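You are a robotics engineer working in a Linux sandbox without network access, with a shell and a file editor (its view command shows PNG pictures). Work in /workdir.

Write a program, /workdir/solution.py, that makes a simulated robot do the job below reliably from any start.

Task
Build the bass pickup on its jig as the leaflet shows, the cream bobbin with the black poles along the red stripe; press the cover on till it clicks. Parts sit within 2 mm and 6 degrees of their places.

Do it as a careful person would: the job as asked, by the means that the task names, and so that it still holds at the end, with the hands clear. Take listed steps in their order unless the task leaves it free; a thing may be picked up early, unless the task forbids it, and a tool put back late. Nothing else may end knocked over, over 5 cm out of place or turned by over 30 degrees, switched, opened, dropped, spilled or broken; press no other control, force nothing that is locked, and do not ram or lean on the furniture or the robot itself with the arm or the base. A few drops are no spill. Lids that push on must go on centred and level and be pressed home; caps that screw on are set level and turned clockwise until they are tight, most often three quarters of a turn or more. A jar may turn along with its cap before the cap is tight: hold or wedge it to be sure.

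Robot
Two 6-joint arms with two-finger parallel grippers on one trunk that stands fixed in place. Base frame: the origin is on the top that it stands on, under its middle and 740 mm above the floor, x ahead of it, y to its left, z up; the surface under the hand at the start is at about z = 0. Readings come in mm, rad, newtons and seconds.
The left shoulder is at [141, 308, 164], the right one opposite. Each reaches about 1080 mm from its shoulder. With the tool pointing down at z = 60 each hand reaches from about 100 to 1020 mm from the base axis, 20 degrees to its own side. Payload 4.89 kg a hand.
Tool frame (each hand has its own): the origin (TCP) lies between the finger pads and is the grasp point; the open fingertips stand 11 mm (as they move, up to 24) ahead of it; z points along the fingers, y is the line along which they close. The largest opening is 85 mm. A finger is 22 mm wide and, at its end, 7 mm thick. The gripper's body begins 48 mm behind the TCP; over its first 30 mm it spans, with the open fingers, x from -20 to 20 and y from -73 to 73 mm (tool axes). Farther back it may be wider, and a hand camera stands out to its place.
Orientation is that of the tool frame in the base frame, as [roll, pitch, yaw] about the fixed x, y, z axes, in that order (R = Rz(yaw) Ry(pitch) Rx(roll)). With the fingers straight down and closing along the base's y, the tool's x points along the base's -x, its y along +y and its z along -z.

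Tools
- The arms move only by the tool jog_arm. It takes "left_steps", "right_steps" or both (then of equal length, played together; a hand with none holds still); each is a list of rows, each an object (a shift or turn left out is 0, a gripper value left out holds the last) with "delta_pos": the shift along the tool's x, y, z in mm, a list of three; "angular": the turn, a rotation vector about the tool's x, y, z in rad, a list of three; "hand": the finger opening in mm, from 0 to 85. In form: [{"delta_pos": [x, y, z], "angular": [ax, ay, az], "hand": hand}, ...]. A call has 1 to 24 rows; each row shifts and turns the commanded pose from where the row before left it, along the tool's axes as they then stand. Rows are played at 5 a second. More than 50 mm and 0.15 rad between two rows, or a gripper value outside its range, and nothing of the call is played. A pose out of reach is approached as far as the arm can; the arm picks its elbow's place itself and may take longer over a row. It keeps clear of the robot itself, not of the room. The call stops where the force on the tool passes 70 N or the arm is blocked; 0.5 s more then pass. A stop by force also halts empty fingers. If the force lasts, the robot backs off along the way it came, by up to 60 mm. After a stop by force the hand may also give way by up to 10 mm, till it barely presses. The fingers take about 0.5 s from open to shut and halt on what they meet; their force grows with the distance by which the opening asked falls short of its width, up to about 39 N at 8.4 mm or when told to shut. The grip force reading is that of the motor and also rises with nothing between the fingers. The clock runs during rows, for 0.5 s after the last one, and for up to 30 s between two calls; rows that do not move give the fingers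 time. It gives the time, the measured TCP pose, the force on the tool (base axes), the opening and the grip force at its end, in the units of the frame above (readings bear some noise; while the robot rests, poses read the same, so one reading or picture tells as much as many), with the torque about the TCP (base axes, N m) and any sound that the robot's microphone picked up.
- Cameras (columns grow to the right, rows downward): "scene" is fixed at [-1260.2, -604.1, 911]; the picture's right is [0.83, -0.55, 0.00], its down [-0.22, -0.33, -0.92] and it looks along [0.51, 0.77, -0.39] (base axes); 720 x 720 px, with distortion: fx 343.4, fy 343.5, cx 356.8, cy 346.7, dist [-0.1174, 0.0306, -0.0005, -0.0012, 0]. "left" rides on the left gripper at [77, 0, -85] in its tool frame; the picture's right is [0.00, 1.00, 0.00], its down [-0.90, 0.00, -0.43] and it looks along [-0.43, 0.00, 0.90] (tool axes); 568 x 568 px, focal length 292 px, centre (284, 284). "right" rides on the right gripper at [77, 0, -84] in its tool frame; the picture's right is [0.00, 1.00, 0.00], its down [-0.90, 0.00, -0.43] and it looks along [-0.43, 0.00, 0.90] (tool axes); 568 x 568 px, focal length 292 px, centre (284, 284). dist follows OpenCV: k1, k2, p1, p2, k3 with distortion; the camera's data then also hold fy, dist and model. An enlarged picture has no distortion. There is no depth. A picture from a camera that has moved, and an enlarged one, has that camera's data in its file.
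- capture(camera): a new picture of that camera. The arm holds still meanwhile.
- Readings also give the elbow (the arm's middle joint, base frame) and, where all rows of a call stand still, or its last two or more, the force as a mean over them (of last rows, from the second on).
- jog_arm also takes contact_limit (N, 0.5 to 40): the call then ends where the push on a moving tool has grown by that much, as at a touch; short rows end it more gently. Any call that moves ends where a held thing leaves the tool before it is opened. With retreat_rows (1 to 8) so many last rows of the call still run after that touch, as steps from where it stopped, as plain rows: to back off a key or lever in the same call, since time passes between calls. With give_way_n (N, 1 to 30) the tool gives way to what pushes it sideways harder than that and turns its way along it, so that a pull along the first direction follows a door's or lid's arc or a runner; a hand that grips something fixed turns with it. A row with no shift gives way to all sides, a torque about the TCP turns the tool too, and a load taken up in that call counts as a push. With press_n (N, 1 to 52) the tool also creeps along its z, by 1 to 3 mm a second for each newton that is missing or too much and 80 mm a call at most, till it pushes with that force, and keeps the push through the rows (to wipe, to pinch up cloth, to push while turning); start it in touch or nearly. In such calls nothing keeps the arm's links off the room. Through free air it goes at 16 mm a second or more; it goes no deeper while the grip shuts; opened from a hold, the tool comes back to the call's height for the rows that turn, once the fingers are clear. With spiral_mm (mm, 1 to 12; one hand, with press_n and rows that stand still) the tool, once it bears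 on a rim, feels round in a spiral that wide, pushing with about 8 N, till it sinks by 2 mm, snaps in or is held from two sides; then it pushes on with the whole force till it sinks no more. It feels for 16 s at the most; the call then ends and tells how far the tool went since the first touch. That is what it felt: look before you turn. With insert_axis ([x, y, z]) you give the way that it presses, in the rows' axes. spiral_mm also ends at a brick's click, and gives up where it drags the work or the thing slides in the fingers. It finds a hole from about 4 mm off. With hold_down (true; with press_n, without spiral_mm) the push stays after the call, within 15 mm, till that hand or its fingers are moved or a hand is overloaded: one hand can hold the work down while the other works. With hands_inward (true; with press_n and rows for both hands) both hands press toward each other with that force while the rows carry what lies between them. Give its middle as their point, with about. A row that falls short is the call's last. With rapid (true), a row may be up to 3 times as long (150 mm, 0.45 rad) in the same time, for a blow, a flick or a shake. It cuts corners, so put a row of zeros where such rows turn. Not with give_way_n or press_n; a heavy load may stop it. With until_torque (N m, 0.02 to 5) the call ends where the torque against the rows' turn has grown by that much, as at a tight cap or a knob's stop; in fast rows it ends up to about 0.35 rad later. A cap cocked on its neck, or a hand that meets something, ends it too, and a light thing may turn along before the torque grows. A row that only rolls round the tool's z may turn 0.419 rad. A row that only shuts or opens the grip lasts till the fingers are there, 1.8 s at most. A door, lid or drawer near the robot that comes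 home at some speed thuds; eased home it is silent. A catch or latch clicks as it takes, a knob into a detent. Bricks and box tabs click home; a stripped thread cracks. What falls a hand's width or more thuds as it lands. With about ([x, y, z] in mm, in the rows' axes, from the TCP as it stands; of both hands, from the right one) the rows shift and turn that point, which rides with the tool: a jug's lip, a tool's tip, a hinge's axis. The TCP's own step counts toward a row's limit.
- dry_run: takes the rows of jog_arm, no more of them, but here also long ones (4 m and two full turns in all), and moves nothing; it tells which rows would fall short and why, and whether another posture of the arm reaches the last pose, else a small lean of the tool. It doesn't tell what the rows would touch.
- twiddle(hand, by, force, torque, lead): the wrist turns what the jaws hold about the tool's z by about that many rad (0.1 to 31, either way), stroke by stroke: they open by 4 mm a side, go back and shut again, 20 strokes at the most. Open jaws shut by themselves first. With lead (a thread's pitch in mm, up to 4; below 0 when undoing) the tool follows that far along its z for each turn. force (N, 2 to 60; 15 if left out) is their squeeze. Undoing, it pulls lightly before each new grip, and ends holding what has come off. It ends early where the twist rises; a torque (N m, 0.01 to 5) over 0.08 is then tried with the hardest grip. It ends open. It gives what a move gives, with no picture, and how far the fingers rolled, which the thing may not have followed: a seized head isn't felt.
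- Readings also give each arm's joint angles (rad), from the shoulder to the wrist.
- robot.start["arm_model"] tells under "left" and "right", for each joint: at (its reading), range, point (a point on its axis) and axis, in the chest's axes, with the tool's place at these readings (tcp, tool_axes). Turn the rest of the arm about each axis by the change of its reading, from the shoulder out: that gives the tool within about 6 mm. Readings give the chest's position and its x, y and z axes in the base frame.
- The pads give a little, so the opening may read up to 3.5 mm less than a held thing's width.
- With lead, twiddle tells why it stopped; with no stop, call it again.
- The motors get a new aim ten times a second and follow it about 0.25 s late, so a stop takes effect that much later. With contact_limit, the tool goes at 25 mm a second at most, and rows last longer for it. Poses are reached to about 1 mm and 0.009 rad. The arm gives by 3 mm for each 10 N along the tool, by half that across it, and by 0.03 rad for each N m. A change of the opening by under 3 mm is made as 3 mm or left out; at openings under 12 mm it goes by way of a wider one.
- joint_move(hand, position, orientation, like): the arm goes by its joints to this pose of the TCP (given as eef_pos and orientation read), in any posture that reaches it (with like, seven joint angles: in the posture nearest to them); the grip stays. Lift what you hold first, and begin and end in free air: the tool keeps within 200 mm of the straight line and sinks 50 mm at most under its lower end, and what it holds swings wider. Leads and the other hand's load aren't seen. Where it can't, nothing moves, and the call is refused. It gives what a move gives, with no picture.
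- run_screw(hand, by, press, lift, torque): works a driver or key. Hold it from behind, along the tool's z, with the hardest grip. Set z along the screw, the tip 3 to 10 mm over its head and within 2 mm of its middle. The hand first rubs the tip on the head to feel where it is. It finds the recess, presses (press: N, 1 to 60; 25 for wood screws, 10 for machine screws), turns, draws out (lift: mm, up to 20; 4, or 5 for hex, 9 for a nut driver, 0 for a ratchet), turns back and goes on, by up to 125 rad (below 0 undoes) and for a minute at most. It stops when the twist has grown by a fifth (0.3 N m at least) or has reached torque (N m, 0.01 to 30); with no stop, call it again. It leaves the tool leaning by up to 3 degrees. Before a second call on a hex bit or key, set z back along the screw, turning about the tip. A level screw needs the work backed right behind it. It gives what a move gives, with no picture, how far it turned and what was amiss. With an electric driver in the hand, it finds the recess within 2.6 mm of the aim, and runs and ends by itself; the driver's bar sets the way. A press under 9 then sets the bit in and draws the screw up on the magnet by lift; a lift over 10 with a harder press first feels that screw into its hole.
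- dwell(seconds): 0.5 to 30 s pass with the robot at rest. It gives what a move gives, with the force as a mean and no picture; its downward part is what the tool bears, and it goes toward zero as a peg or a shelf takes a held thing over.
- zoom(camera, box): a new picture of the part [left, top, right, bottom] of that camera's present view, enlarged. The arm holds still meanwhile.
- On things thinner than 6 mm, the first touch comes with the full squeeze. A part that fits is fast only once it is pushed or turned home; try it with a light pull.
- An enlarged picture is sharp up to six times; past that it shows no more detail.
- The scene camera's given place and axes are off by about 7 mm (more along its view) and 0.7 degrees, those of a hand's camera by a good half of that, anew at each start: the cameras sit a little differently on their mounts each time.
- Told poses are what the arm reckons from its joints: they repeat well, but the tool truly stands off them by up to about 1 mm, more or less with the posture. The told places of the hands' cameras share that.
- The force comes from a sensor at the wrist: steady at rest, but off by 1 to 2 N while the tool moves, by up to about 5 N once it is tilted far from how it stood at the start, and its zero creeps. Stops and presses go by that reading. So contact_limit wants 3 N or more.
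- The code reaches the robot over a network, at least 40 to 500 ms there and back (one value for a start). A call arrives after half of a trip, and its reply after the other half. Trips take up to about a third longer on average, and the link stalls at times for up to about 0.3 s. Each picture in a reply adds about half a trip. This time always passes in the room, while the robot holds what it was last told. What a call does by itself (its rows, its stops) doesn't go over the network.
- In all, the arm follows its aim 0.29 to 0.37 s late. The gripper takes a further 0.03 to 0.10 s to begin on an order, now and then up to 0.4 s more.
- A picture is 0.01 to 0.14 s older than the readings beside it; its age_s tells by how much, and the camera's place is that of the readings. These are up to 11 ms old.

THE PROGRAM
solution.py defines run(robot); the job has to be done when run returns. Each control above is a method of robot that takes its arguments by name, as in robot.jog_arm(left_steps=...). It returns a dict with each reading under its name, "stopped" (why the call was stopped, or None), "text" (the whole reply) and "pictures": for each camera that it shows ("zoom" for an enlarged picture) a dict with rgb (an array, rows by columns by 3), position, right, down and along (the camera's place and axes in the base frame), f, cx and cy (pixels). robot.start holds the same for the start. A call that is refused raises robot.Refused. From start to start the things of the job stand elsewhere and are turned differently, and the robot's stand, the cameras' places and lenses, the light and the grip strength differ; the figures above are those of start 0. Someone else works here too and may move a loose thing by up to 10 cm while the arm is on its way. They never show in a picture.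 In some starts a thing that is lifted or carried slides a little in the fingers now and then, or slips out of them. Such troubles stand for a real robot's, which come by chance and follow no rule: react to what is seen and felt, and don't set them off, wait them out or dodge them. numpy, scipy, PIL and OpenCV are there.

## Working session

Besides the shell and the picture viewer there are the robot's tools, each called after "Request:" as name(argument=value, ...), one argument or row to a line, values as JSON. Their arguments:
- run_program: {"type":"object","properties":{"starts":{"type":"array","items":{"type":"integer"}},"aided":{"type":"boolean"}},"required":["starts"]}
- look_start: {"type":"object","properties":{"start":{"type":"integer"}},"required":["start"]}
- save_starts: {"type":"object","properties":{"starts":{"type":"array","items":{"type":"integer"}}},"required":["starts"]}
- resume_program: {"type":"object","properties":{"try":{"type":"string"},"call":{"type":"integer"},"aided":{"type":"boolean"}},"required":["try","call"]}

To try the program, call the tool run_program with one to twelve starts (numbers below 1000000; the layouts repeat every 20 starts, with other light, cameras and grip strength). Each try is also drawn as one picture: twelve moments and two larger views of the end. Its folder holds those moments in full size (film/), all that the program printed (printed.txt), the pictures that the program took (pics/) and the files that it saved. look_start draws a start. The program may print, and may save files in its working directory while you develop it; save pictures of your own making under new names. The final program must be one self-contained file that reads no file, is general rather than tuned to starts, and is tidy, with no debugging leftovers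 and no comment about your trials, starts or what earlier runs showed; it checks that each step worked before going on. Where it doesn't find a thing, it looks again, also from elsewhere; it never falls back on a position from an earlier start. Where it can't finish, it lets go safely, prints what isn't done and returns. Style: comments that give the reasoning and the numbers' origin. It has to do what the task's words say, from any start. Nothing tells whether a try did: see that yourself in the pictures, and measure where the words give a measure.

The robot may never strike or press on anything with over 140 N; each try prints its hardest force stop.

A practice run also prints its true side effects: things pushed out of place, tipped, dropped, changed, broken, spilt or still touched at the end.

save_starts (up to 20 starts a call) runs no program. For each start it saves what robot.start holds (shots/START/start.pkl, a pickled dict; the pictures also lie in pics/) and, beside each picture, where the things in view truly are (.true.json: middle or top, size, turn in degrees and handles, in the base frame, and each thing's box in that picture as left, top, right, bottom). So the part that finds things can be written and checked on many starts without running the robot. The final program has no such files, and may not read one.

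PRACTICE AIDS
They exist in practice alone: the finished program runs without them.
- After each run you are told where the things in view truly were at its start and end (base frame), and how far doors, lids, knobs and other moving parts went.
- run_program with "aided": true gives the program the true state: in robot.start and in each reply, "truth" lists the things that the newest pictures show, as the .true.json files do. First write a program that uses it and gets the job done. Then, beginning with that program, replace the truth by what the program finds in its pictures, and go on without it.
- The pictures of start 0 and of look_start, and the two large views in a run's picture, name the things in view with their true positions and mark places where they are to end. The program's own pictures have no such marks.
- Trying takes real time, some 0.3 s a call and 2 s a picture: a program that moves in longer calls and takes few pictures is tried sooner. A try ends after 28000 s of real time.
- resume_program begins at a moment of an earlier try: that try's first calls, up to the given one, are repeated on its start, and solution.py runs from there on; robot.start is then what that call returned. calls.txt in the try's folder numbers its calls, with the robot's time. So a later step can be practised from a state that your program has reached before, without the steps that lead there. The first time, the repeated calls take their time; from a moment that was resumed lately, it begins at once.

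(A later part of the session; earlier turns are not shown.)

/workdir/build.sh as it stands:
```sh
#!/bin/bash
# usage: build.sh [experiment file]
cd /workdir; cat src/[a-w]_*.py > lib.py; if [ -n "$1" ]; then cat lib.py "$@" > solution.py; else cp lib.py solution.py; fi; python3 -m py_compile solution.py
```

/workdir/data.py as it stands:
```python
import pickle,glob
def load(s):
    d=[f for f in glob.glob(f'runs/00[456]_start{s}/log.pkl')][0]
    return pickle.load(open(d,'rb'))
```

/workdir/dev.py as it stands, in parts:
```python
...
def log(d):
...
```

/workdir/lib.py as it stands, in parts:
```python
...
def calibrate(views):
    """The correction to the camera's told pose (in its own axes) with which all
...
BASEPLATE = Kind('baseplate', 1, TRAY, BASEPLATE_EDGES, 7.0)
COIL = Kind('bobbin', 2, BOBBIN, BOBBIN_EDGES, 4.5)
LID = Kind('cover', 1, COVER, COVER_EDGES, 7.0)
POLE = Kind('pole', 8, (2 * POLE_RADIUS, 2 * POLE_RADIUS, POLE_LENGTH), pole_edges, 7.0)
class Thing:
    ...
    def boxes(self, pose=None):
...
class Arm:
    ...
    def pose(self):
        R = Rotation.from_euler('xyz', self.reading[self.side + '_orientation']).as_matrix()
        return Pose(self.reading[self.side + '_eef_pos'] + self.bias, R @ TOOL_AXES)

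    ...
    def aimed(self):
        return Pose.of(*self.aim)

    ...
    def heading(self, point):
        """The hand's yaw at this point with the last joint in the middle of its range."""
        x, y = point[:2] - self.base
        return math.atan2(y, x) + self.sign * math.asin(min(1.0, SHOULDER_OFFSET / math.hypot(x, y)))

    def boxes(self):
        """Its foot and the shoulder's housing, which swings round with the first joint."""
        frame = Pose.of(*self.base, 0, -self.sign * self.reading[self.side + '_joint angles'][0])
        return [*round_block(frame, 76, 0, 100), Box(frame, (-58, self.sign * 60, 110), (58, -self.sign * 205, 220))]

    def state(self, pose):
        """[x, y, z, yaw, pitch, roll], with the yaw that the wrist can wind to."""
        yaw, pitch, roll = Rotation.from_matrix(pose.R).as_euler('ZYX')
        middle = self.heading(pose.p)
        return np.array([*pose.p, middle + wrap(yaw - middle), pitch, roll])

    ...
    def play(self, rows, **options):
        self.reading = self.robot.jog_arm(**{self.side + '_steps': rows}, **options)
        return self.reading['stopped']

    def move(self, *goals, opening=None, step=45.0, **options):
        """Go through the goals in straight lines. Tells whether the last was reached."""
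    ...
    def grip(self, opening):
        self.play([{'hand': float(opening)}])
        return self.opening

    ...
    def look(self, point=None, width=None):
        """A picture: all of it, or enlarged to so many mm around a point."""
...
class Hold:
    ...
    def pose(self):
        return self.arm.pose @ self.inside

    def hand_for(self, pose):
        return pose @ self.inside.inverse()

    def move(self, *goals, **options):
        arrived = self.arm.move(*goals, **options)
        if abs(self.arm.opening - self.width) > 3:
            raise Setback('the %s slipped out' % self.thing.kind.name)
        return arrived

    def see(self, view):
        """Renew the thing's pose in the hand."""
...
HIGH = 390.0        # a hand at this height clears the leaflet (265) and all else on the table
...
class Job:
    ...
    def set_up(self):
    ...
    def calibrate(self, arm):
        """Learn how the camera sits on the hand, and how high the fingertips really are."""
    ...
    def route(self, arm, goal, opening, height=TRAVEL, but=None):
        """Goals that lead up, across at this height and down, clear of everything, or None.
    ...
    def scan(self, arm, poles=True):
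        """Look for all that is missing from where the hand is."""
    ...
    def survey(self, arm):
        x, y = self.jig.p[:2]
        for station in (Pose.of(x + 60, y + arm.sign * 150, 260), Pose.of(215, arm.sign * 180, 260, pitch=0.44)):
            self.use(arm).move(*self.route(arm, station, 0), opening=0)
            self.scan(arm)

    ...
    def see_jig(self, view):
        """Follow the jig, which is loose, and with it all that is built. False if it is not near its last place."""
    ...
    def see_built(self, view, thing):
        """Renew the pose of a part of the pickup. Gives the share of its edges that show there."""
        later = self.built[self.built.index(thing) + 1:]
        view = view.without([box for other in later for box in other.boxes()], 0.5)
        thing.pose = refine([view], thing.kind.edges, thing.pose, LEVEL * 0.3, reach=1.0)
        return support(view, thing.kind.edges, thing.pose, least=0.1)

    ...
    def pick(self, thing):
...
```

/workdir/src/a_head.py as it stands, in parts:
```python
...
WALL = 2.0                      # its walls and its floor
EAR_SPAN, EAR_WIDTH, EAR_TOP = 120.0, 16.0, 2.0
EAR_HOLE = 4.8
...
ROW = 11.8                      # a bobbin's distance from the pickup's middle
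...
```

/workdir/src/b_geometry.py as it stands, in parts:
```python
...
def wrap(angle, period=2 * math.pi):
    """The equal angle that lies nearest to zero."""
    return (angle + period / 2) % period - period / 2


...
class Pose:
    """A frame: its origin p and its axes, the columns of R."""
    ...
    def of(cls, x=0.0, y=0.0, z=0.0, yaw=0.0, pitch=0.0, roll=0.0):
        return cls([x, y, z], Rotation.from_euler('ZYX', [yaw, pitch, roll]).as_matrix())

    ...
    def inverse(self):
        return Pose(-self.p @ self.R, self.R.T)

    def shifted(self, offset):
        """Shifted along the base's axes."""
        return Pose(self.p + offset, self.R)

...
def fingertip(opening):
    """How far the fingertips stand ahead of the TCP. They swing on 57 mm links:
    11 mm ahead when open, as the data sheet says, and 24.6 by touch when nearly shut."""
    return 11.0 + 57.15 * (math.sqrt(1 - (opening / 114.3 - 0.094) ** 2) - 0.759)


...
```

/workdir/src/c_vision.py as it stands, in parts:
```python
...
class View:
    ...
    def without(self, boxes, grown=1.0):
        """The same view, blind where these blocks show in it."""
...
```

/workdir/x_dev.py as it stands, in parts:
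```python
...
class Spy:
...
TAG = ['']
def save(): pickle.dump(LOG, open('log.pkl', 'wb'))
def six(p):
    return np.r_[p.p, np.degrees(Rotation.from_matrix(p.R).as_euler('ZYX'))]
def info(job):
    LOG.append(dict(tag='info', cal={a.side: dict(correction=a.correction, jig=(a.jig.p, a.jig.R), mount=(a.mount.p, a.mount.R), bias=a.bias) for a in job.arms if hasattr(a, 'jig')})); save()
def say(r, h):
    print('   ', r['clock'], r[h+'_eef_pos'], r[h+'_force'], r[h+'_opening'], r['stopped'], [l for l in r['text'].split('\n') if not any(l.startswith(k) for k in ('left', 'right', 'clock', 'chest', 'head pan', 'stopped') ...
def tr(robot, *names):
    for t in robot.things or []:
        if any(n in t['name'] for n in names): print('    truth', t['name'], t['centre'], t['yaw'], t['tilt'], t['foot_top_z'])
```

```bash
cd /workdir && grep -v '^pole' runs/012_start6/printed.txt | cut -c1-250 | sed -e 's/  */ /g' | sed -e 's/ jig .*//' | head -110
```

```text
cover 0.84 0.97 [ 438.48 -177.23 8.97 23.62 0.06 0.06]
baseplate 0.57 0.86 [407.74 124.75 16.98 89.98 -0.07 0.03]
bobbin 0.89 1.00 [387.59 -30.15 8.99 86.98 0. 0.01]
bobbin 0.64 0.98 [464.36 -79.16 8.98 71.21 0. 0.04]
[('cover', None), ('baseplate', None), ('bobbin', np.True_), ('bobbin', np.False_), ('pole', None), ('pole', np.True_), ('pole', np.False_), ('pole', np.True_), ('pole', np.True_), ('pole', np.True_), ('pole', None), ('pole', np.False_)]
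grasp right [407.75 124.72 40.41 89.98 -0.07 0.03] 0.0
 again baseplate 0.90 [408.4 124.78 16.95 90.09 0.04 -0.01] [ 0.66 0.03 -0.03 0.11 0.11 -0.04]
 again baseplate 0.87 [408.63 125.07 16.98 90.02 -0. 0.02] [ 0.24 0.29 0.03 -0.07 -0.04 0.03]
T baseplate 0 sup 0.85 0.00 True in [ -0.26 0.28 -23.21 -0.17] aim [ 1.35 -0.03] pre [ 0.98 0.02 9.96 -0.1 ] post [ 1.55 -0.18 8.36] [-0.2 -1.2 0.9] False then [ 1.6 -0.23 8.26] [-1.1 -2.6 5.8]
T baseplate 1 sup 0.81 0.00 True in [ -0.25 0.2 -23.35 -0.47] aim [1.35 1.07] pre [0.67 0.93 9.66 0.29] post [0.81 1.03 7.96] [ 0.7 -0.7 0.5] False then [0.76 1.19 7.86] [ 2.2 -2.1 2.1]
T baseplate 2 sup 0.82 0.00 True in [ -0.16 0.18 -23.1 -1.15] aim [-0.23 0.56] pre [ 0.09 1.07 10.04 -0.12] post [0.01 0.23 1.64] [-0.3 -0.1 0.6] True then [0.01 0.23 1.64] [-0.3 -0.1 0.6]
T baseplate 3 sup 0.88 0.00 True in [ -0.39 0.27 -22.82 -1.06] aim [-0.27 -0.98] pre [-0.45 -0.76 9.16 0.1 ] post [ 0.4 -0.34 8.26] [-0.5 -1.4 0.4] False then [ 0.41 -0.45 8.16] [-3.6 -1.8 5.7]
T baseplate 4 sup 0.80 0.00 True in [ -0.66 0.2 -23.68 -0.02] aim [0. 0.] pre [-0.43 -0.74 9.82 -0.26] post [-0.42 -0.7 7.93] [ 0. -0.3 0.8] False then [-0.42 -0.7 7.93] [-1. -1.3 5.7]
T baseplate 5 sup 0.88 0.00 True in [ -0.33 0.11 -23.64 -0.41] aim [0. 0.] pre [ 0.34 0.13 10. 0.03] post [ 0.27 -0.07 8.1 ] [-0.1 -0.8 1.2] False then [-0.94 0. 6.1 ] [-0.7 -3.1 1.2]
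 111.0 [305.1, -28.3, 55.5] [-0.2, -0.5, 0.8] 57.6 None []
 truth brass baseplate [305.0, -30.0, 34.0] -90.0 0 [29.0, 38.0]
set 0.8032128514056225 [ 0.78 -0.08 -0.01 179.76 0.01 -0. ]
grasp right [387.6 -30.15 42.03 86.98 0. 0.01] 0.0
 again bobbin 1.00 [388.51 -30.06 8.97 87. 0.07 0. ] [ 0.92 0.09 -0.01 0.02 0.07 -0.01]
 again bobbin 1.00 [388.9 -29.75 8.97 86.97 0.06 0. ] [ 0.39 0.3 -0.01 -0.03 -0.01 -0. ]
T bobbin 0 sup 0.90 0.90 True in [ -1.11 -0. -33. 0.29] aim [0.58 0.34] pre [ 0.9 0.4 7.88 -0.17] post [ 1.93 -0.06 6.98] [ 0.2 -0.2 1.6] False then [1.86 0.01 7.08] [-1.1 -1.7 6.1]
T bobbin 1 sup 0.91 0.89 True in [ -1.2 0.01 -32.93 0.39] aim [-0.09 0.39] pre [-0.28 1.32 8.49 0.15] post [-0.74 1.48 7.59] [-0.2 0.1 1.5] False then [-0.75 1.55 7.59] [-1.1 -0.6 6.4]
T bobbin 2 sup 0.91 0.74 True in [ -1.15 0. -32.98 0.3 ] aim [-0.19 0.73] pre [ 0.41 -0.09 8.58 0.07] post [ 0.5 -0.4 2.38] [-0.1 0.4 -0.2] True then [ 0.5 -0.4 2.38] [-0.1 0.4 -0.2]
T bobbin 3 sup 0.90 0.84 True in [ -1.68 0.03 -32.45 0.89] aim [-0.47 0.59] pre [-0.42 0.02 8.22 -0.14] post [-0.19 -0.39 2.82] [-0.8 -0.1 1.8] True then [-0.19 -0.39 2.82] [-0.8 -0.1 1.8]
T bobbin 4 sup 0.93 0.86 True in [ -1.74 0.05 -32.4 1. ] aim [-0.44 -0.5 ] pre [-0.25 -1.07 9.31 -0.1 ] post [-0.38 -0.94 8.41] [-0.4 -0.3 0.7] False then [-0.25 -1.2 8.51] [-1.3 -0.6 5.6]
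T bobbin 5 sup 0.92 0.85 True in [ -1.4 0.03 -32.73 0.76] aim [0.96 0.03] pre [ 1.36 -0.15 8.42 0.08] post [ 1.72 -0.46 6.82] [-0.9 -0.3 1.4] False then [ 1.75 -0.39 6.52] [-1.8 -1.9 5.5]
T bobbin 6 sup 0.91 0.91 True in [ -1.39 0.02 -32.72 0.69] aim [ 0.45 -0.92] pre [ 0.53 -0.97 8.79 -0.07] post [ 0.11 -0.58 2.29] [-0.1 -0.5 1. ] True then [ 0.11 -0.58 2.29] [-0.1 -0.5 1. ]
T bobbin 7 sup 0.89 0.93 True in [ -1.78 0.06 -32.34 1.11] aim [-0.45 -0.08] pre [-0.67 0.14 8.49 -0.23] post [-0.72 -0.07 2.9 ] [-1.1 -0.3 3.3] True then [-0.72 -0.07 2.9 ] [-1.1 -0.3 3.3]
T bobbin 8 sup 0.91 0.89 True in [ -1.89 0.09 -32.23 1.28] aim [0.94 0.68] pre [-0.16 0.88 9.25 0.26] post [0.49 0.48 7.44] [-0.8 -0.6 0.9] False then [0.65 0.38 7.14] [-1.7 -2.1 5.5]
T bobbin 9 sup 0.91 0.86 True in [ -1.6 0.09 -32.51 0.89] aim [-0.77 -0.03] pre [-1.18 0.69 8.43 -0.15] post [-1.04 0.17 2.74] [ 0.2 -0.2 1.7] True then [-1.04 0.17 2.74] [ 0.2 -0.2 1.7]
T bobbin 10 sup 0.90 0.85 True in [ -1.56 0.09 -32.56 0.82] aim [ 0.55 -0.25] pre [ 0.52 0.24 8.63 -0.23] post [0.88 0.04 7.52] [-0.2 -0.4 0.6] False then [ 1.01 -0.06 7.32] [-1.2 -2. 5.3]
T bobbin 11 sup 0.89 0.85 True in [ -1.55 0.11 -32.54 0.82] aim [ 0.83 -0.23] pre [-0.14 0.36 8.69 0.04] post [ 0.39 -0.11 7.38] [-0.2 -0.2 0.2] False then [ 0.36 -0.05 7.39] [-1.2 -1.8 5.1]
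T bobbin 12 sup 0.93 0.83 True in [ -1.31 0.08 -32.74 0.22] aim [0.06 0.92] pre [ 0.34 0.61 8.26 -0.02] post [0.14 0.4 7.66] [-0.2 -1.1 -0.2] False then [0.33 0.38 7.35] [-0.6 -2.1 4.5]
T bobbin 13 sup 0.90 0.88 True in [ -1.12 0.08 -32.91 0.05] aim [-0.88 0.08] pre [-0.45 0.19 8.74 -0.21] post [-0.51 0.26 2.54] [-0.3 -0.2 0.6] True then [-0.51 0.26 2.54] [-0.3 -0.2 0.6]
T bobbin 14 sup 0.89 0.90 True in [ -1.41 0.1 -32.62 0.31] aim [ 0.71 -0.28] pre [ 0.66 -0.11 8.46 -0.29] post [0.52 0.22 7.25] [ 0.2 -0.4 0.5] False then [0.85 0.01 7.05] [-0.5 -1. 3.8]
T bobbin 15 sup 0.91 0.89 True in [ -1.12 0.06 -32.8 -0.36] aim [-0.48 -0.19] pre [ 0.16 -0.62 9.14 0.18] post [ 0.09 -0.62 8.84] [-0.1 -1. 0.9] False then [-0.14 -0.69 8.35] [-1.4 -0.5 4.7]
T bobbin 16 sup 0.93 0.90 True in [ -0.92 0.05 -33.02 -0.55] aim [ 0.02 -0.68] pre [-0.37 0.08 8.43 -0.18] post [-0.82 -0.34 2.44] [-0.5 -0.2 2.1] True then [-0.82 -0.34 2.44] [-0.5 -0.2 2.1]
T bobbin 17 sup 0.87 0.88 True in [ -1.01 0.07 -32.98 -0.43] aim [ 0.51 -0.02] pre [ 0.02 -0.06 8.42 -0.04] post [-0.4 -0.19 2.42] [0.2 0. 0.3] True then [-0.4 -0.19 2.42] [0.2 0. 0.3]
T bobbin 18 sup 0.92 0.92 True in [ -0.85 0.05 -33.08 -0.66] aim [0.64 0.71] pre [ 0.06 0.78 9.05 -0.02] post [0.13 0.65 2.65] [-0.1 -0.8 -0.4] True then [0.13 0.65 2.65] [-0.1 -0.8 -0.4]
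T bobbin 19 sup 0.91 0.76 True in [ -1.1 0.06 -32.84 -0.32] aim [ 0.58 -0.36] pre [ 0.23 0.43 8.87 -0.15] post [0.43 0.42 7.57] [-0.8 -0.7 1.1] False then [0.63 0.32 7.36] [-1.1 -1.9 5.4]
T bobbin 20 sup 0.92 0.94 True in [ -1.01 0.05 -32.9 -0.56] aim [0.6 0.62] pre [ 1.14 0.2 8.55 -0.14] post [0.94 0.29 7.75] [0.1 0. 0.8] False then [0.6 0.26 7.65] [-0.6 -1.7 5.6]
T bobbin 21 sup 0.92 0.90 True in [ -1.24 0.08 -32.68 -0.34] aim [-0.84 0.61] pre [-1.38 0.87 8.77 0.05] post [-1.33 0.54 2.87] [-0.5 -0.7 2.7] True then [-1.33 0.54 2.87] [-0.5 -0.7 2.7]
T bobbin 22 sup 0.91 0.77 True in [ -1.18 0.09 -32.71 -0.43] aim [ 0.73 -0.71] pre [ 0.33 -1.09 8.87 0.03] post [ 0.79 -0.89 8.17] [-0.8 -0.7 0.6] False then [ 0.85 -0.79 8.06] [-1.7 -2.3 5. ]
T bobbin 23 sup 0.94 0.93 True in [ -1.13 0.04 -32.79 -0.4 ] aim [-0.05 -0.75] pre [-0.89 -0.68 8.6 -0.12] post [-0.77 -0.37 2.8 ] [-0.7 -1. 2.3] True then [-0.77 -0.37 2.8 ] [-0.7 -1. 2.3]
T bobbin 24 sup 0.94 0.92 True in [ -1.05 0.02 -32.84 -0.56] aim [0. 0.] pre [-0.84 -0.53 8.88 0.21] post [-0.95 -0.36 2.78] [-0.8 -0.4 2.7] True then [-0.95 -0.36 2.78] [-0.8 -0.4 2.7]
 266.6 [293.8, -29.1, 64.9] [-0.1, -0.3, 0.4] 28.4 None []
 truth cream wound bobbin [294.0, -30.0, 39.0] -90.0 0 [32.0, 45.0]
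 truth black wound bobbin [467.0, -79.0, 16.0] 71.0 0 [9.0, 22.0]
set 0.7741935483870968 [ 0.28 -10.96 2.01 -179.92 0.03 0. ]
grasp right [464.39 -79.16 42.02 71.21 0. 0.04] 0.0
 again bobbin 0.99 [465.51 -78.88 8.95 71.2 0.08 0. ] [ 1.14 0.28 -0.03 -0.01 0.07 -0.04]
 again bobbin 0.96 [465.72 -78.66 8.96 71.19 0.03 -0. ] [ 0.21 0.22 0. -0.01 -0.05 -0. ]
T bobbin 0 sup 0.98 0.88 True in [ 1.12 0.11 -34.24 -0.86] aim [0. 0.] pre [-0.55 -0.21 8.84 0.18] post [-0.65 -0.03 5.34] [-0.4 -0.4 0.5] True then [-0.65 -0.03 5.34] [-0.4 -0.4 0.5]
 286.5 [317.3, -30.8, 68.8] [0.1, -1.1, 1.0] 29.6 None []
 truth cream wound bobbin [294.0, -30.0, 39.0] -90.0 0 [32.0, 45.0]
 truth black wound bobbin [317.0, -30.0, 39.0] 90.0 0 [32.0, 45.0]
set 0.75 [ 0.68 12.39 2.01 -179.71 0.03 0. ]
grasp right [ 351.74 -186.87 43.77 22.5 0.01 -0. ] 0.0
 again pole 0.78 [ 352.6 -187.04 17.5 -0. 0.01 -0.01] [ 0.87 -0.17 0. -0. 0. 0. ]
 again pole 0.75 [ 352.73 -187.07 17.5 0. 0.01 -0. ] [ 0.12 -0.03 0. 0. 0. 0. ]
T pole 0 sup 0.94 0.75 True in [ 0.36 -0.01 -27.13 -0.32] aim [-0.17 -0.95] pre [-0.96 -1.79 14.89 0.32] post [-1.02 -1.38 14.09] [-0.8 -0.6 -0.7] False then [-0.84 -1.04 11.79] [-0.7 -0.8 0.5]
T pole 1 sup 0.97 0.81 True in [ 0.31 -0.08 -27.07 -0.21] aim [0.03 0.76] pre [-0.2 0.85 14.17 -0.2 ] post [0.04 0.71 8.07] [-0.7 -0.3 0.3] True then [0.04 0.71 8.07] [-0.7 -0.3 0.3]
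T pole 2 sup 1.00 0.56 True in [ 0.28 -0.08 -27.02 -0.24] aim [ 1.31 -0.24] pre [ 1.04 -0.05 15.01 -0.2 ] post [ 1.04 -0.05 15.01] [ 0. -0.3 0.8] False then [ 1.17 -0.11 14.91] [-0.9 -1.5 5.6]
T pole 3 sup 1.00 0.76 True in [ 0.29 -0.06 -27.02 -0.34] aim [-0.37 0.76] pre [-0.46 0.55 15.04 -0.28] post [-0.67 0.02 13.25] [ 0.3 -1.1 0.3] False then [-0.66 0.24 12.44] [-0.7 -4. 2.1]
T pole 4 sup 0.76 0.56 True in [ 0.34 -0.05 -27.02 -0.43] aim [ 0.2 -0.94] pre [-0.02 -0.24 14.99 0.38] post [-0.16 -0.06 13.89] [-0.6 -0.1 1. ] False then [ 0.07 -0.08 13.99] [-1.7 -2. 5.7]
T pole 5 sup 1.00 0.77 True in [ 0.22 0. -26.94 -0.07] aim [-0.96 -0.65] pre [-0.4 -0.7 15.16 0.16] post [-0.62 -1.02 13.86] [-0.3 -1.7 1.1] False then [-0.71 -1.06 13.66] [-1.2 -3.1 5.4]
T pole 6 sup 0.97 0.76 True in [ 0.15 0. -26.88 0.09] aim [1.09 0.05] pre [ 1.71 0.35 15.51 -0.11] post [ 1.8 0.39 15.51] [-0.7 0.2 0.5] False then [ 1.8 0.39 15.41] [-1.8 -1. 5.5]
T pole 7 sup 1.00 0.77 True in [ 0.15 -0.01 -26.86 0.07] aim [ 1.17 -0.32] pre [ 1.3 -0.31 15.37 -0.08] post [ 1.31 -0.47 15.37] [-0.6 0.1 1.2] False then [ 1.31 -0.47 15.27] [-1.4 -1. 5.8]
T pole 8 sup 0.97 0.77 True in [ 0.12 -0. -26.83 0.07] aim [-0.39 -0.61] pre [-0.84 -0.52 14.24 -0.33] post [-1.22 -0.4 8.03] [ 0.2 -0.5 0.7] True then [-1.22 -0.4 8.03] [ 0.2 -0.5 0.7]
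T pole 9 sup 0.88 0.76 True in [ 0.11 0.01 -26.81 0.07] aim [-0.36 -0.88] pre [-1.47 -1.01 14.76 -0.2 ] post [-1.12 -0.57 14.26] [-1.3 -0.5 0.8] False then [-1.29 -0.21 14.15] [-2.6 -1.2 5.2]
T pole 10 sup 0.94 0.81 True in [ 0.09 0.03 -26.8 0.05] aim [-0.61 -1.16] pre [ 0.03 -1.1 15.47 0.28] post [-1.03 -0.47 13.96] [-1.3 -0.2 0.7] False then [-0.78 -0.68 14.07] [-2.9 -1.8 5.5]
T pole 11 sup 0.94 0.81 True in [ 0.08 0.02 -26.76 0.18] aim [-0.4 -1.05] pre [ 0.29 -1.44 15.57 -0.06] post [ 0.42 -1.48 15.57] [-0.5 0. 1.3] False then [ 0.42 -1.48 15.47] [-1.6 -1.2 6.3]
T pole 12 sup 0.97 0.78 True in [ 0.06 0.01 -26.75 0.17] aim [-0.53 0.09] pre [-0.69 -0.45 14.54 -0.01] post [-0.99 -0.26 14.04] [-0.8 -0.7 0.8] False then [-1.04 -0.17 13.94] [-1.9 -1.5 5.1]
T pole 13 sup 1.00 0.77 True in [ 0.03 -0. -26.72 0.24] aim [-0.51 -0.74] pre [ 0.07 -1. 15.51 -0.29] post [ 0.03 -0.91 15.51] [-0.1 -0.6 1. ] False then [ 0.16 -0.96 15.41] [-1. -1.5 5.3]
T pole 14 sup 0.97 0.78 True in [ 0.02 -0.01 -26.7 0.21] aim [-1.18 -0.27] pre [-1.95 0.02 14.73 0.17] post [-2.13 -0.1 8.13] [ 0.1 -0.5 0.6] True then [-2.13 -0.1 8.13] [ 0.1 -0.5 0.6]
T pole 15 sup 0.88 0.76 True in [ 0.01 0.01 -26.69 0.18] aim [-0.41 0.44] pre [-0.78 1.17 14.78 0.43] post [-1.14 0.62 13.58] [-0.4 -1.5 -0.3] False then [-1.2 0.52 11.58] [-0.6 -0.4 0.6]
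T pole 16 sup 1.00 0.74 True in [ 0.01 0.01 -26.67 0.18] aim [-0.11 0.99] pre [ 0.36 1.37 15.43 -0.27] post [ 0.44 1.3 15.53] [-0.3 0.1 1. ] False then [ 0.44 1.3 15.43] [-1.3 -1.3 5.9]
T pole 17 sup 0.91 0.77 True in [ -0.02 0.01 -26.65 0.17] aim [0.37 0.49] pre [-0.67 0.03 14.56 0.3 ] post [-0.76 0.1 14.46] [-0.5 -1.2 0.1] False then [-0.83 0.01 14.26] [-1.5 -2.6 4.5]
T pole 18 sup 0.97 0.77 True in [ -0.04 0.03 -26.63 0.21] aim [ 0. -0.4] pre [ 0.78 -0.32 15.46 -0.34] post [ 0.75 -0.38 15.56] [-0.4 -0.9 1.1] False then [ 0.75 -0.38 15.46] [-1.2 -2.2 5.8]
T pole 19 sup 0.91 0.75 True in [ -0.05 0. -26.61 0.28] aim [ 0.65 -0.67] pre [-0.23 -0.77 14.99 -0.03] post [-0.27 -0.57 14.79] [-1.1 -1.7 1.3] False then [-0.21 -0.4 14.99] [-1.9 -5.3 6.3]
T pole 20 sup 0.94 0.82 True in [ -0.1 0.01 -26.58 0.42] aim [-0.04 -0.83] pre [ 0.82 -0.41 15.72 0.01] post [ 0.82 -0.41 15.72] [-0.6 -0.4 1.1] False then [ 0.82 -0.41 15.62] [-1.6 -1.6 5.7]
T pole 21 sup 0.91 0.79 True in [ -0.09 0.02 -26.56 0.44] aim [-0.62 -0.39] pre [-1.07 -0.91 14.62 0.18] post [-1.18 -0.66 14.32] [-0.3 -0.8 0.2] False then [-1.26 -0.71 12.22] [-0.2 -0.3 0.3]
T pole 22 sup 0.88 0.83 True in [ -0.12 0.02 -26.53 0.49] aim [-0.06 -1.34] pre [-0.42 -0.55 14.95 -0.2 ] post [-0.58 -0.84 14.85] [-0.8 -1.5 1.4] False then [-0.48 -0.95 14.75] [-2.7 -2.8 6.2]
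T pole 23 sup 1.00 0.83 True in [ -0.18 0.07 -26.47 0.89] aim [-1.17 0.1 ] pre [-1.17 -0.82 14.59 0.2 ] post [-1.21 -0.73 14.39] [-0.4 -0.9 0.9] False then [-1.17 -0.6 14.28] [-1.5 -4.5 6.3]
T pole 24 sup 0.97 0.75 True in [ -0.24 0.04 -26.41 1.1 ] aim [0. 0.] pre [ 0.03 0.1 15.27 -0.22] post [ 0.05 0. 15.27] [-0.3 -0.7 1.3] False then [ 0.16 0.06 15.27] [-1.5 -4.1 6.2]
T pole 25 sup 0.97 0.77 True in [ -0.27 0.09 -26.38 1.28] aim [0. 0.] pre [-0.05 -0.29 15.35 0.21] post [-0.18 -0.24 15.25] [-0.4 -1.1 1.9] False then [-0.01 -0.27 15.25] [-1.4 -4.9 7.1]
T pole 26 sup 0.97 0.78 True in [ -0.31 0.1 -26.35 1.39] aim [-0.12 0.08] pre [ 0.58 0.99 15.97 -0.06] post [ 0.58 0.99 15.97] [-0.5 0.1 0.7] False then [ 0.58 0.99 15.87] [-1.5 -0.9 5.3]
T pole 27 sup 1.00 0.77 True in [ -0.3 0.1 -26.35 1.42] aim [ 0.03 -0.17] pre [-0.59 -0.2 15.26 -0.09] post [-1.12 -0.24 14.56] [-0.8 -0.6 0.9] False then [-0.88 -0.23 14.66] [-1.8 -4.3 6.4]
T pole 28 sup 0.94 0.72 True in [ -0.32 0.08 -26.34 1.46] aim [0.34 0.07] pre [ 0.61 0.32 15.83 -0.09] post [ 0.65 0.23 15.83] [-0.1 -0.5 0.5] False then [ 0.65 0.23 15.83] [-1.2 -1.6 5.3]
T pole 29 sup 0.97 0.76 True in [ -0.35 0.09 -26.34 1.46] aim [-0.03 -0.26] pre [ 0.53 -0.04 15.88 0.03] post [ 0.62 0.01 15.88] [0.2 0.2 1. ] False then [ 0.62 0.01 15.88] [-0.7 -0.8 5.6]
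T pole 30 sup 0.97 0.76 True in [ -0.32 0.11 -26.34 1.46] aim [-0.14 -0.01] pre [-0.44 -0.6 15.49 -0.12] post [-0.74 -0.58 14.99] [-0.7 -0.3 0.8] False then [-1.19 -0.45 14.39] [-2. -1.6 5. ]
T pole 31 sup 0.91 0.44 True in [ -0.32 0.05 -26.33 1.44] aim [-0.43 0.23] pre [-0.8 -0.18 15.57 0.49] post [-0.87 -0.15 15.57] [ 0.7 -0.6 0.8] False then [-0.72 -0.19 15.47] [-0.5 -4.5 6.2]
T pole 32 sup 0.94 0.74 True in [ -0.33 0.08 -26.32 1.49] aim [-0.26 0.12] pre [ 0.87 0.7 15.98 -0.42] post [ 0.92 0.61 15.98] [ 0.2 -0.2 1.2] False then [ 0.92 0.61 15.88] [-1.1 -1.3 5.7]
T pole 33 sup 0.87 0.76 True in [ -0.33 0.09 -26.32 1.48] aim [-0.01 0.2 ] pre [-0.74 0.17 15. 0.14] post [-1.33 -0. 14.29] [-0.6 -0.7 0.4] False then [-0.98 -0.09 14.39] [-1.5 -3.9 6.2]
T pole 34 sup 0.94 0.77 True in [ -0.34 0.08 -26.32 1.47] aim [ 0.45 -0.31] pre [ 1.06 -0.41 15.89 -0.12] post [ 1.06 -0.41 15.89] [-0.4 0. 1. ] False then [ 1.06 -0.41 15.89] [-1. -1.4 5.6]
T pole 35 sup 1.00 0.76 True in [ -0.34 0.02 -26.31 1.45] aim [ 0.36 -0.15] pre [ 0.48 0.45 15.9 0.19] post [ 0.48 0.45 15.9 ] [-0.1 -0.1 1. ] False then [ 0.52 0.36 15.8 ] [-0.9 -1.2 5.8]
 518.5 [295.2, -17.2, 79.4] [0.2, -0.2, 0.6] 17.2 None []
 truth black pole piece [295.0, -19.0, 41.0] 79.0 0 [32.0, 49.0]
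 truth black pole piece [205.0, 117.0, 18.0] 74.0 0 [9.0, 26.0]
 truth black pole piece [338.0, 80.0, 18.0] 40.0 0 [9.0, 26.0]
 truth silver pole piece [210.0, 45.0, 18.0] -122.0 0 [9.0, 26.0]
 truth silver pole piece [321.0, -300.0, 9.0] -48.0 0 [0.0, 17.0]
 truth silver pole piece [227.0, 72.0, 18.0] 42.0 0 [9.0, 26.0]
set 0.6428571428571429 [-10.95 -11.13 10.55 155.3 0.01 0. ]
grasp right [207.88 44.83 43.77 67.5 0. 0.02] 0.0
 again pole 0.65 [208.59 44.66 17.5 -0. -0.02 0. ] [ 0.72 -0.17 0. -0. -0.03 -0. ]
 again pole 0.65 [209.32 44.47 17.5 -0. 0.02 -0. ] [ 0.72 -0.19 0. 0. 0.04 -0.01]
T pole 0 sup 0.97 1.00 True in [ -1.03 0.05 -26.22 0.08] aim [0. 0.] pre [ 0.89 -0.29 14.94 -0.32] post [ 0.53 -0.13 13.34] [-0.3 -0.5 -0.1] False then [ 0.59 0.01 11.84] [-0.9 -1. 1.1]
T pole 1 sup 1.00 0.86 True in [ -1.04 0.07 -26.2 0.13] aim [0. 0.] pre [ 0.02 0.4 15.02 0.04] post [-0.21 -0.14 12.72] [-0.5 0.1 -0.1] False then [-0.18 -0.1 11.42] [ 0. -1.4 0.3]
T pole 2 sup 1.00 0.88 True in [ -1.03 0.06 -26.2 0.17] aim [0. 0.] pre [ 0.54 0.26 15.08 0.27] post [ 0.3 -0.07 13.27] [-0.2 -0.7 1.1] False then [ 0.53 -0.05 11.58] [ 0.1 -1.1 0.5]
```

```bash
cd /workdir && grep -v '^pole' runs/012_start6/printed.txt | cut -c1-250 | sed -e 's/  */ /g' | sed -e 's/ jig .*//' | tail -n +111 | head -24; cat dev.py | head -60; python3 - <<'E'
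import pickle
L=pickle.load(open('runs/012_start6/log.pkl','rb'))
from PIL import Image
import numpy as np
idx={}
for i,p in enumerate(L): idx.setdefault(p['tag'],[]).append(i)
print({k:(v[0],v[-1]) for k,v in idx.items()})
sel=[idx['held bobbin'][0],idx['held bobbin'][-1],idx['held pole'][1],idx['held pole'][-1],idx['held cover'][0],idx['set cover'][0]]
W=Image.new('RGB',(568*3,568*2))
for k,i in enumerate(sel): W.paste(Image.fromarray(np.asarray(L[i]['rgb'],np.uint8)),((k%3)*568,(k//3)*568))
W.save('m1.png')
E
```

```text
 552.6 [317.2, -55.2, 72.3] [0.0, -0.6, 0.1] 17.2 None []
 truth black pole piece [205.0, 117.0, 18.0] 74.0 0 [9.0, 26.0]
 truth black pole piece [338.0, 81.0, 18.0] 40.0 0 [9.0, 26.0]
 truth silver pole piece [318.0, -56.0, 41.0] -100.0 0 [32.0, 49.0]
 truth silver pole piece [321.0, -300.0, 9.0] -48.0 0 [0.0, 17.0]
 truth silver pole piece [227.0, 72.0, 18.0] 42.0 0 [9.0, 26.0]
set 0.6 [ 27.89 12.09 10.52 113.52 0.01 -0.02]
grasp right [ 438.51 -177.25 32.3 23.62 0.06 0.06] 0.0
 again cover 0.97 [ 440.15 -176.35 9.05 23.52 0.04 0.01] [ 1.67 0.89 0.09 -0.09 -0.02 -0.05]
 again cover 0.97 [ 440.26 -176.27 9.01 23.53 0.04 0.02] [ 0.1 0.08 -0.04 0. 0.01 0.01]
T cover 0 sup 0.98 0.96 True in [ 0.56 0.02 -23.2 0.18] aim [-0.96 0.74] pre [-0.26 0.87 11.75 -0.5 ] post [-0.2 0.49 2.66] [-0.4 -0.5 1.3] False then [-0.08 0.44 2.46] [-0.6 -1. 5.4]
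T cover 1 sup 0.95 0.96 True in [ 0.56 -0.02 -23.2 0.21] aim [ 0.74 -0.01] pre [ 0.5 0.36 11.47 0.19] post [ 0.46 -0.13 7.87] [ 0. -0.4 1.4] False then [0.41 0.1 5.87] [-0.1 -0.7 0.3]
T cover 2 sup 0.99 0.87 True in [ 0.54 -0.02 -23.2 0.24] aim [0.7 0.53] pre [ 0.79 0.82 11.55 0.05] post [0.81 0.61 8.26] [-0.6 -0.5 1.7] False then [0.84 0.41 8.25] [-1.5 -1.3 6.4]
T cover 3 sup 1.00 0.93 True in [ 0.55 -0.02 -23.14 0.17] aim [-0.91 -0.07] pre [-0.73 0.71 11.79 -0.04] post [-1.08 0.43 2.99] [ 0.2 -0.4 1.1] False then [-0.86 0.28 2.8 ] [-0.7 -1.1 5.5]
T cover 4 sup 1.00 0.76 True in [ 0.54 -0.04 -23.19 0.25] aim [-0.25 -1.21] pre [-0.41 -0.91 11.35 -0.08] post [-0.24 -0.9 8.25] [0.3 0. 1.7] False then [-0.22 -0.96 8.06] [ 0. -1. 6.]
T cover 5 sup 0.98 0.80 True in [ 0.57 -0.03 -23.2 0.19] aim [0.9 0.53] pre [ 0.06 0.62 11.74 -0.08] post [0.93 0.35 7.94] [-0.5 0.3 1.5] False then [0.92 0.25 7.64] [-0.9 0.4 5.5]
T cover 6 sup 0.99 0.81 True in [ 0.54 -0.02 -23.18 0.26] aim [0.61 0.97] pre [ 0.34 0.84 11.98 0.4 ] post [0.36 1.03 8.28] [-1. -0.6 0.5] False then [0.46 0.85 8.18] [-1.8 -1.4 5.4]
T cover 7 sup 0.99 0.84 True in [ 0.55 -0.04 -23.19 0.31] aim [-0.27 0.81] pre [ 0.42 0.84 11.46 -0.28] post [0.04 0.68 8.46] [-0.3 -0.6 1.6] False then [0.34 1.11 8.36] [ 0.5 -1.4 5.9]
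T cover 8 sup 0.99 0.84 True in [ 0.52 -0.01 -23.15 0.28] aim [0.9 0.69] pre [ 1.02 1.75 11.81 0.1 ] post [1.34 1.63 8.21] [0.4 0. 1.2] False then [0.94 1.49 8.21] [-0.4 -1.5 5.9]
T cover 9 sup 0.99 0.90 True in [ 0.52 -0.01 -23.18 0.32] aim [1.24 0.27] pre [ 0.74 -0.02 11.47 0.28] post [ 0.96 -0.1 8.28] [-1. -0.3 0.9] False then [ 1.06 -0.25 8.28] [-1.5 -1.1 5.7]
T cover 10 sup 1.00 0.89 True in [ 0.57 -0.03 -23.16 0.22] aim [ 0.5 -0.33] pre [ 0.03 -0.46 11.89 -0.37] post [ 0.47 -0.48 8.29] [ 0. -0.1 0.5] False then [ 0.52 -0.79 8.39] [-0.2 -1.8 6.1]
T cover 11 sup 1.00 0.85 True in [ 0.54 -0.02 -23.17 0.27] aim [-0.5 -0.06] pre [-1.14 -0.18 11.9 0.28] post [-0.65 -0.54 8.41] [-0.7 -0.4 0.6] False then [-0.99 0.25 6.6 ] [ 0.2 -0.5 0.5]
T cover 12 sup 1.00 0.84 True in [ 0.55 -0.03 -23.19 0.28] aim [1.15 0.27] pre [ 0.59 1.06 10.99 0.08] post [0.91 1. 8.39] [-0.2 -1. 2.2] False then [0.5 1.06 8.29] [-0.8 -0.1 5.7]
T cover 13 sup 0.99 0.89 True in [ 0.54 -0.01 -23.17 0.25] aim [1.28 0.76] pre [ 0.62 0.36 11.81 -0.23] post [0.94 0.8 8.41] [-0.2 -0.2 2. ] False then [0.99 0.65 8.31] [-0.9 -1.2 5.9]
from lib import *
import pickle,glob,time
from PIL import Image
from data import load
np.set_printoptions(precision=2,suppress=True,linewidth=170)
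D=np.diag([-1.,1,-1])
def mkview(p,cal=np.zeros(6)):
    v=View(p,Pose(p['eef'],Rotation.from_euler('xyz',p['ori']).as_matrix()@D),p['opening'],cal); v.meta=p; return v
def draw(v,shape,pose,im=None,col=(0,255,0),k=1):
    if im is None: im=cv2.resize(v.rgb,None,fx=k,fy=k,interpolation=cv2.INTER_CUBIC).clip(0,255).astype(np.uint8)
    P,_=seen_from(shape,pose,v.camera.p)
    for u,s in zip((v.project(P)+.5)*k-.5,v.shows(P)):
        if abs(u).max()<5000: cv2.circle(im,(int(u[0]*16),int(u[1]*16)),12,col if s else (255,0,255),-1,cv2.LINE_AA,4)
    return im
def grid(ims,cols,out='m1.png',size=None):
    if size: ims=[cv2.resize(i,(size,size),interpolation=cv2.INTER_AREA) for i in ims]
    ims=list(ims)+[np.zeros_like(ims[0])]*(-len(ims)%cols)
    Image.fromarray(np.vstack([np.hstack(ims[i:i+cols]) for i in range(0,len(ims),cols)]).astype(np.uint8)).save(out)
def six(p):
    a=Rotation.from_matrix(p.R).as_euler('ZYX'); return np.r_[p.p,np.degrees(a)]
CAL=pickle.load(open('cal.pkl','rb')); JIGS={k:Pose(*v) for k,v in pickle.load(open('jig.pkl','rb')).items()}
def views(s,tags):
    return [mkview(p,CAL[s,p['hand']]) for p in load(s) if p['tag'] in tags and 'rgb' in p]
def truth(s): return load(s)[-1]['things']
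def log(d):
    L=pickle.load(open((d if '/' in d else glob.glob('runs/'+d)[0])+'/log.pkl','rb')); cal=L[-1]['cal']; V=[]
    for p in L[:-1]:
        if 'rgb' not in p: continue
        c=cal.get(p['hand'])
        if p['hand']=='scene' or c is None: continue
        v=View(p,c['correction']); v.hand=v.told@Pose(*c['mount']).inverse(); v=v.without(finger_boxes(v.hand,p['opening'])); v.meta=p; v.tag=p['tag']; v.jig=Pose(*c['jig']); V.append(v)
    return V,L[-1]

def alltruth(V):
    T=[]
    for v in V:
        for t in v.meta['truth'] or []:
            if not any(u['name']==t['name'] and np.linalg.norm(np.subtract(u['centre'],t['centre']))<3 for u in T): T.append(t)
    return T
def tbox(t): return Box(Pose.of(*t['centre'],math.radians(t['yaw'])),-np.array(t['size'])/2,np.array(t['size'])/2)
def armboxes(v):
    out=[]
    for sg in(1,-1):
        base=np.array([60,420.*sg]); mine=(v.meta['hand']=='left')==(sg==1)
        p=(v.hand@[0,0,140])[:2] if mine else np.array([430,500*sg]); x,y=p-base
        h=math.atan2(y,x)+sg*math.asin(135/math.hypot(x,y)); f=Pose.of(*base,0,h)
        out+=[*round_block(f,76,0,100),Box(f,(-58,sg*60,110),(58,-sg*205,220))]
    return out
DIRS=sorted(glob.glob('runs/009*')+glob.glob('runs/010*'))
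{'': (0, 26), 'pick': (27, 153), 'held baseplate': (29, 34), 'set baseplate': (35, 35), 'held bobbin': (38, 66), 'set bobbin': (63, 67), 'held pole': (70, 150), 'set pole': (142, 151), 'held cover': (154, 170), 'set cover': (171, 171), 'info': (172, 172)}
```

View /workdir/m1.png

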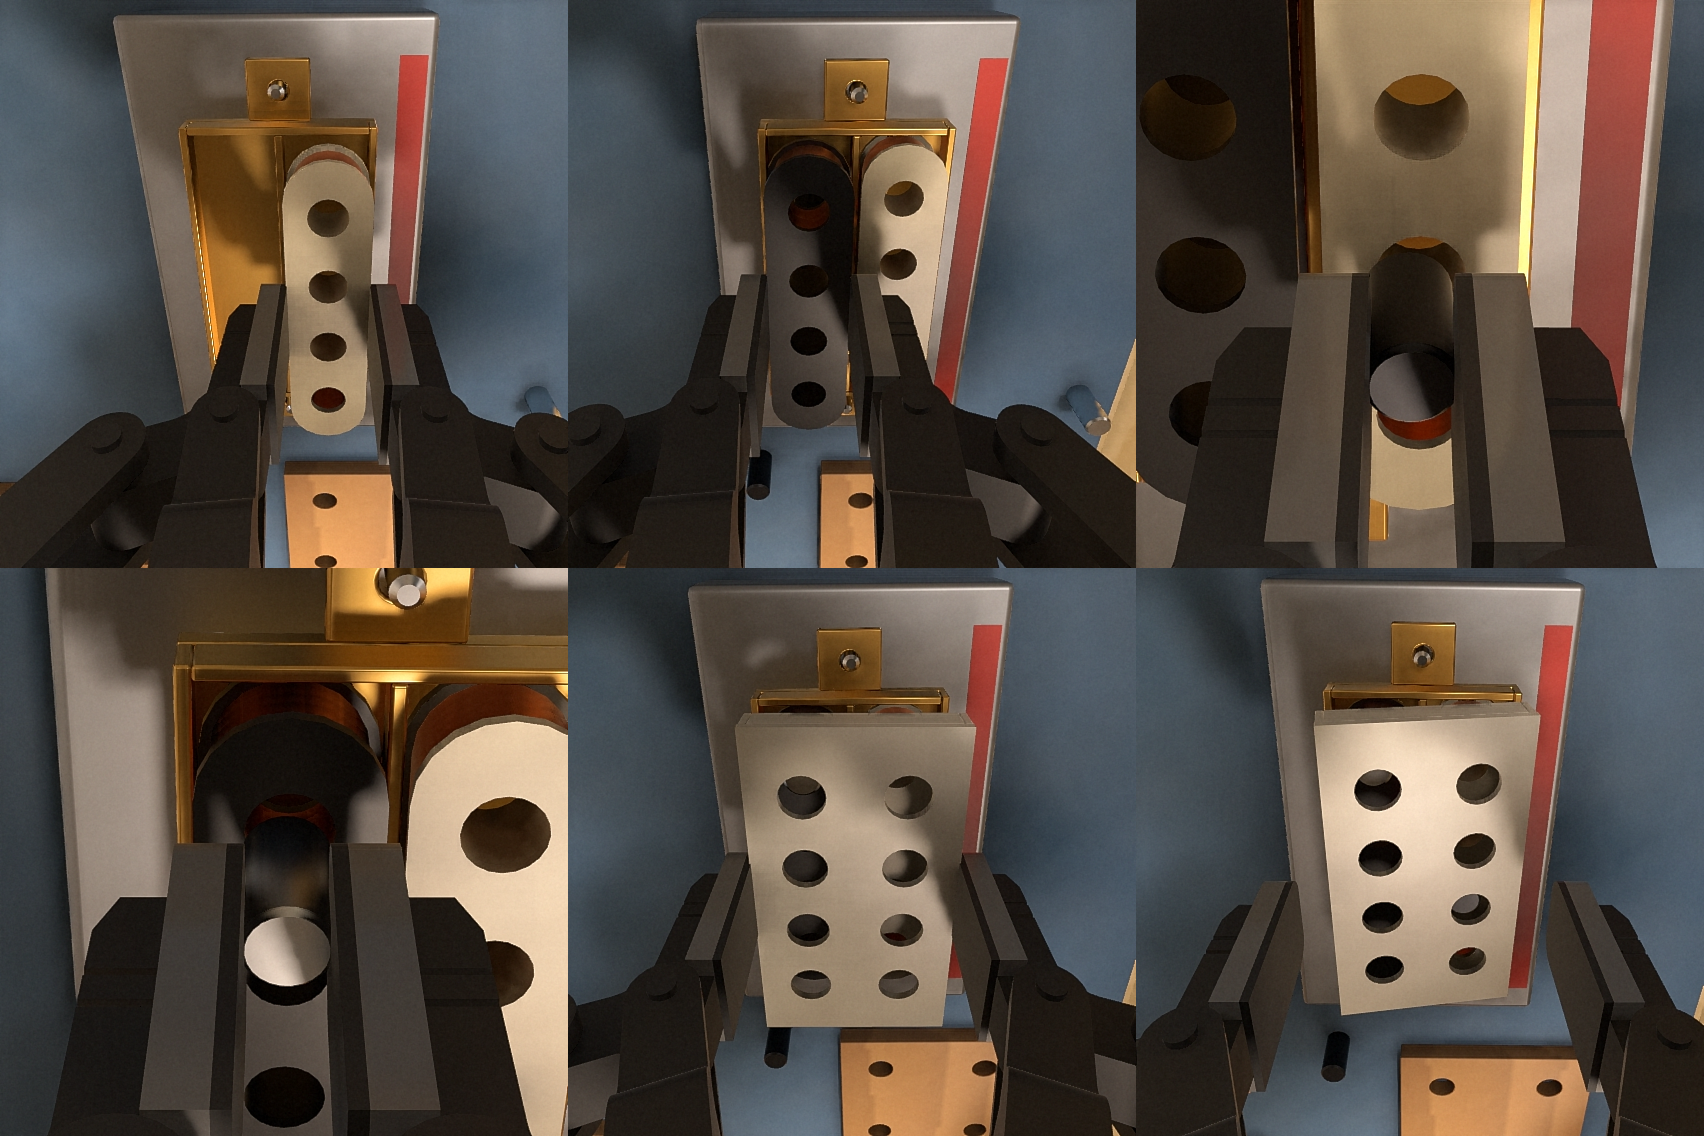

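```bash
cd /workdir && sed -i 's/^WALL = 2.0 .*/WALL, FLOOR = 2.0, 3.0/; s/EAR_TOP = 120.0, 16.0, 2.0/EAR_TOP = 120.0, 16.0, 3.0/' src/a_head.py && cat > x_e3.py <<'E'
def run(robot):
    robot = Spy(robot)
    job = Job(robot); job.set_up()
    rng = np.random.default_rng(2)
    try:
        arm = job.arms[0]; job.calibrate(arm)
        arm.move(Pose.of(job.jig.p[0] + 60, job.jig.p[1], HIGH), opening=0); job.scan(arm, poles=False)
        job.survey(arm)
        print([(t.kind.name, t.light) for t in job.loose])
        def touch(name, p, opening=12, yaw=None):
            over = Pose.of(*p[:2], p[2] + fingertip(12) + 4, job.jig.yaw + math.pi if yaw is None else yaw)
            arm.move(Pose.of(*arm.aim[:2], 95, arm.aim[3]), Pose([*p[:2], 95], over.R), over, opening=opening)
            arm.move(over.shifted([0, 0, -8]), step=1, contact_limit=3); arm.move(arm.aimed.shifted([0, 0, -1]))
            print('touch', name, '%.2f' % (arm.pose.p[2] - fingertip(12)), 'model', p[2], arm.force)
            arm.move(over)
        def place(thing, host, offset, entry, release, trials, span):
            TAG[0] = 'pick'
            hold = job.pick(thing); arm = hold.arm; kind = thing.kind
            def seat(): return (host.pose if host else job.jig) @ offset
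            s = seat()
            if kind is POLE: offset = offset @ Pose.of(yaw=hold.pose.yaw - s.yaw + wrap(s.yaw - arm.pose.yaw, math.pi))
            else: offset = min((offset, offset @ Pose.of(yaw=math.pi)), key=lambda o: abs(wrap(hold.hand_for((host.pose if host else job.jig) @ o).yaw - arm.heading(s.p))))
            h = arm.pose.p[2] + 58 - (hold.pose.p[2] - (8.5 if kind is POLE else 0))
            hold.move(*job.route(arm, hold.hand_for(seat().shifted([0, 0, entry + 4])), hold.width, h))
            for i in range(trials + 12):
                TAG[0] = 'held ' + kind.name
                v = arm.look(job.jig @ [0, 0, 10], 160)
                if kind is POLE:
                    ok = job.see_jig(v.without(thing.boxes(hold.pose)))
                    v = arm.look(hold.pose @ [0, 0, -8], 60)
                sh = hold.see(v)
                w = v.without(thing.boxes(v.hand @ hold.inside))
                if kind is not POLE: ok = job.see_jig(w)
                sb = job.see_built(w, host) if host else 0
                err = np.append(rng.uniform(-span, span, 2), 0) * (i < trials)
                target = seat().shifted(err)
                hold.move(hold.hand_for(target.shifted([0, 0, entry + 2.5])))
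                done = hold.move(hold.hand_for(target.shifted([0, 0, release])), step=1.0, contact_limit=5)
                post = six(seat().inverse() @ hold.pose); t0 = arm.reading['clock']
                txt = ''
                if not done and post[2] > entry - 2:
                    arm.play([{}] * 2, press_n=8, spiral_mm=2); arm.aim = arm.state(arm.pose); txt = str(arm.reading['stopped'])[28:70] + ' ' + arm.reading['text'].split('\n')[-1][-25:]
                post2 = six(seat().inverse() @ hold.pose)
                print('T', kind.name, i, 'sup %.2f %.2f' % (sh, sb), 'in', six(hold.inside)[[0, 2, 4]], 'post', post[:3], done, 'then', post2[:3], arm.force, '%.1f s' % (arm.reading['clock'] - t0), 'jig', six(job.jig)[[0, 1, 3]], txt)
                if i >= trials and (done or post2[2] < entry - 1.2): break
                hold.move(arm.aimed.shifted([0, 0, entry + 4 - post2[2]]), step=2)
            if kind is LID:
                for n in (10, 15, 20, 25, 30, 35):
                    arm.play([{}] * 3, press_n=n); say(arm.reading, arm.side); arm.aim = arm.state(arm.pose); print(six(seat().inverse() @ hold.pose))
            else: hold.move(arm.aimed.shifted([0, 0, 0.5]))
            arm.grip(kind.size[1] + 8); say(arm.reading, arm.side); arm.move(arm.aimed.shifted([0, 0, 30]))
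            TAG[0] = 'set ' + kind.name
            thing.pose = seat(); job.built.append(thing)
            v = arm.look(job.jig @ [0, 0, 10], 160); job.see_jig(v); tr(robot, kind.name)
            print('set', job.see_built(v, thing), six(job.jig.inverse() @ thing.pose))
        get = lambda k, l=None: [t for t in job.loose if t.kind is k and (l is None or t.light == l) and not t.lying][0]
        touch('jig', job.jig @ [0, 0, 0]); touch('board', job.jig @ [0, -60, -20]); touch('cream on board', get(COIL, True).pose @ [0, 0, 13]); touch('cover on board', get(LID).pose @ [0, 0, 9])
        touch('pin', job.jig @ [52.5, 0, 8], 0); touch('jig shut', job.jig @ [0, 0, 0], 0)
        bp = get(BASEPLATE); place(bp, None, Pose.of(), 8, 0.5, 4, 1.2)
        bp.pose = bp.pose @ Pose.of(yaw=0 if abs(wrap(bp.pose.yaw - job.jig.yaw)) < 1 else math.pi)
        touch('floor', bp.pose @ [0, ROW, FLOOR], 0); touch('wall', bp.pose @ [44, 0, 9]); touch('divider', bp.pose @ [0, 0, 9], 0)
        cream = get(COIL, True); place(cream, bp, Pose.of(0, -ROW, FLOOR), 6, 3, 8, 1.0)
        black = get(COIL, False); place(black, bp, Pose.of(0, ROW, FLOOR), 6, 5, 4, 1.0)
        touch('bobbin', black.pose @ [0, 0, 13])
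        p = get(POLE); place(p, cream, Pose.of(9.5, 0, 8.5), 13, 8, 10, 1.2); touch('pole', p.pose @ [0, 0, 8.5], 0)
        place(get(POLE), black, Pose.of(-28.5, 0, 8.5), 13, 8, 4, 1.2)
        lid = get(LID); place(lid, bp, Pose.of(0, 0, 9), 7, 3, 8, 1.0)
        touch('cover', lid.pose @ [0, 0, 9], 40)
    finally:
        info(job)
E
./build.sh x_dev.py x_e3.py
```

```text
(no output)
```

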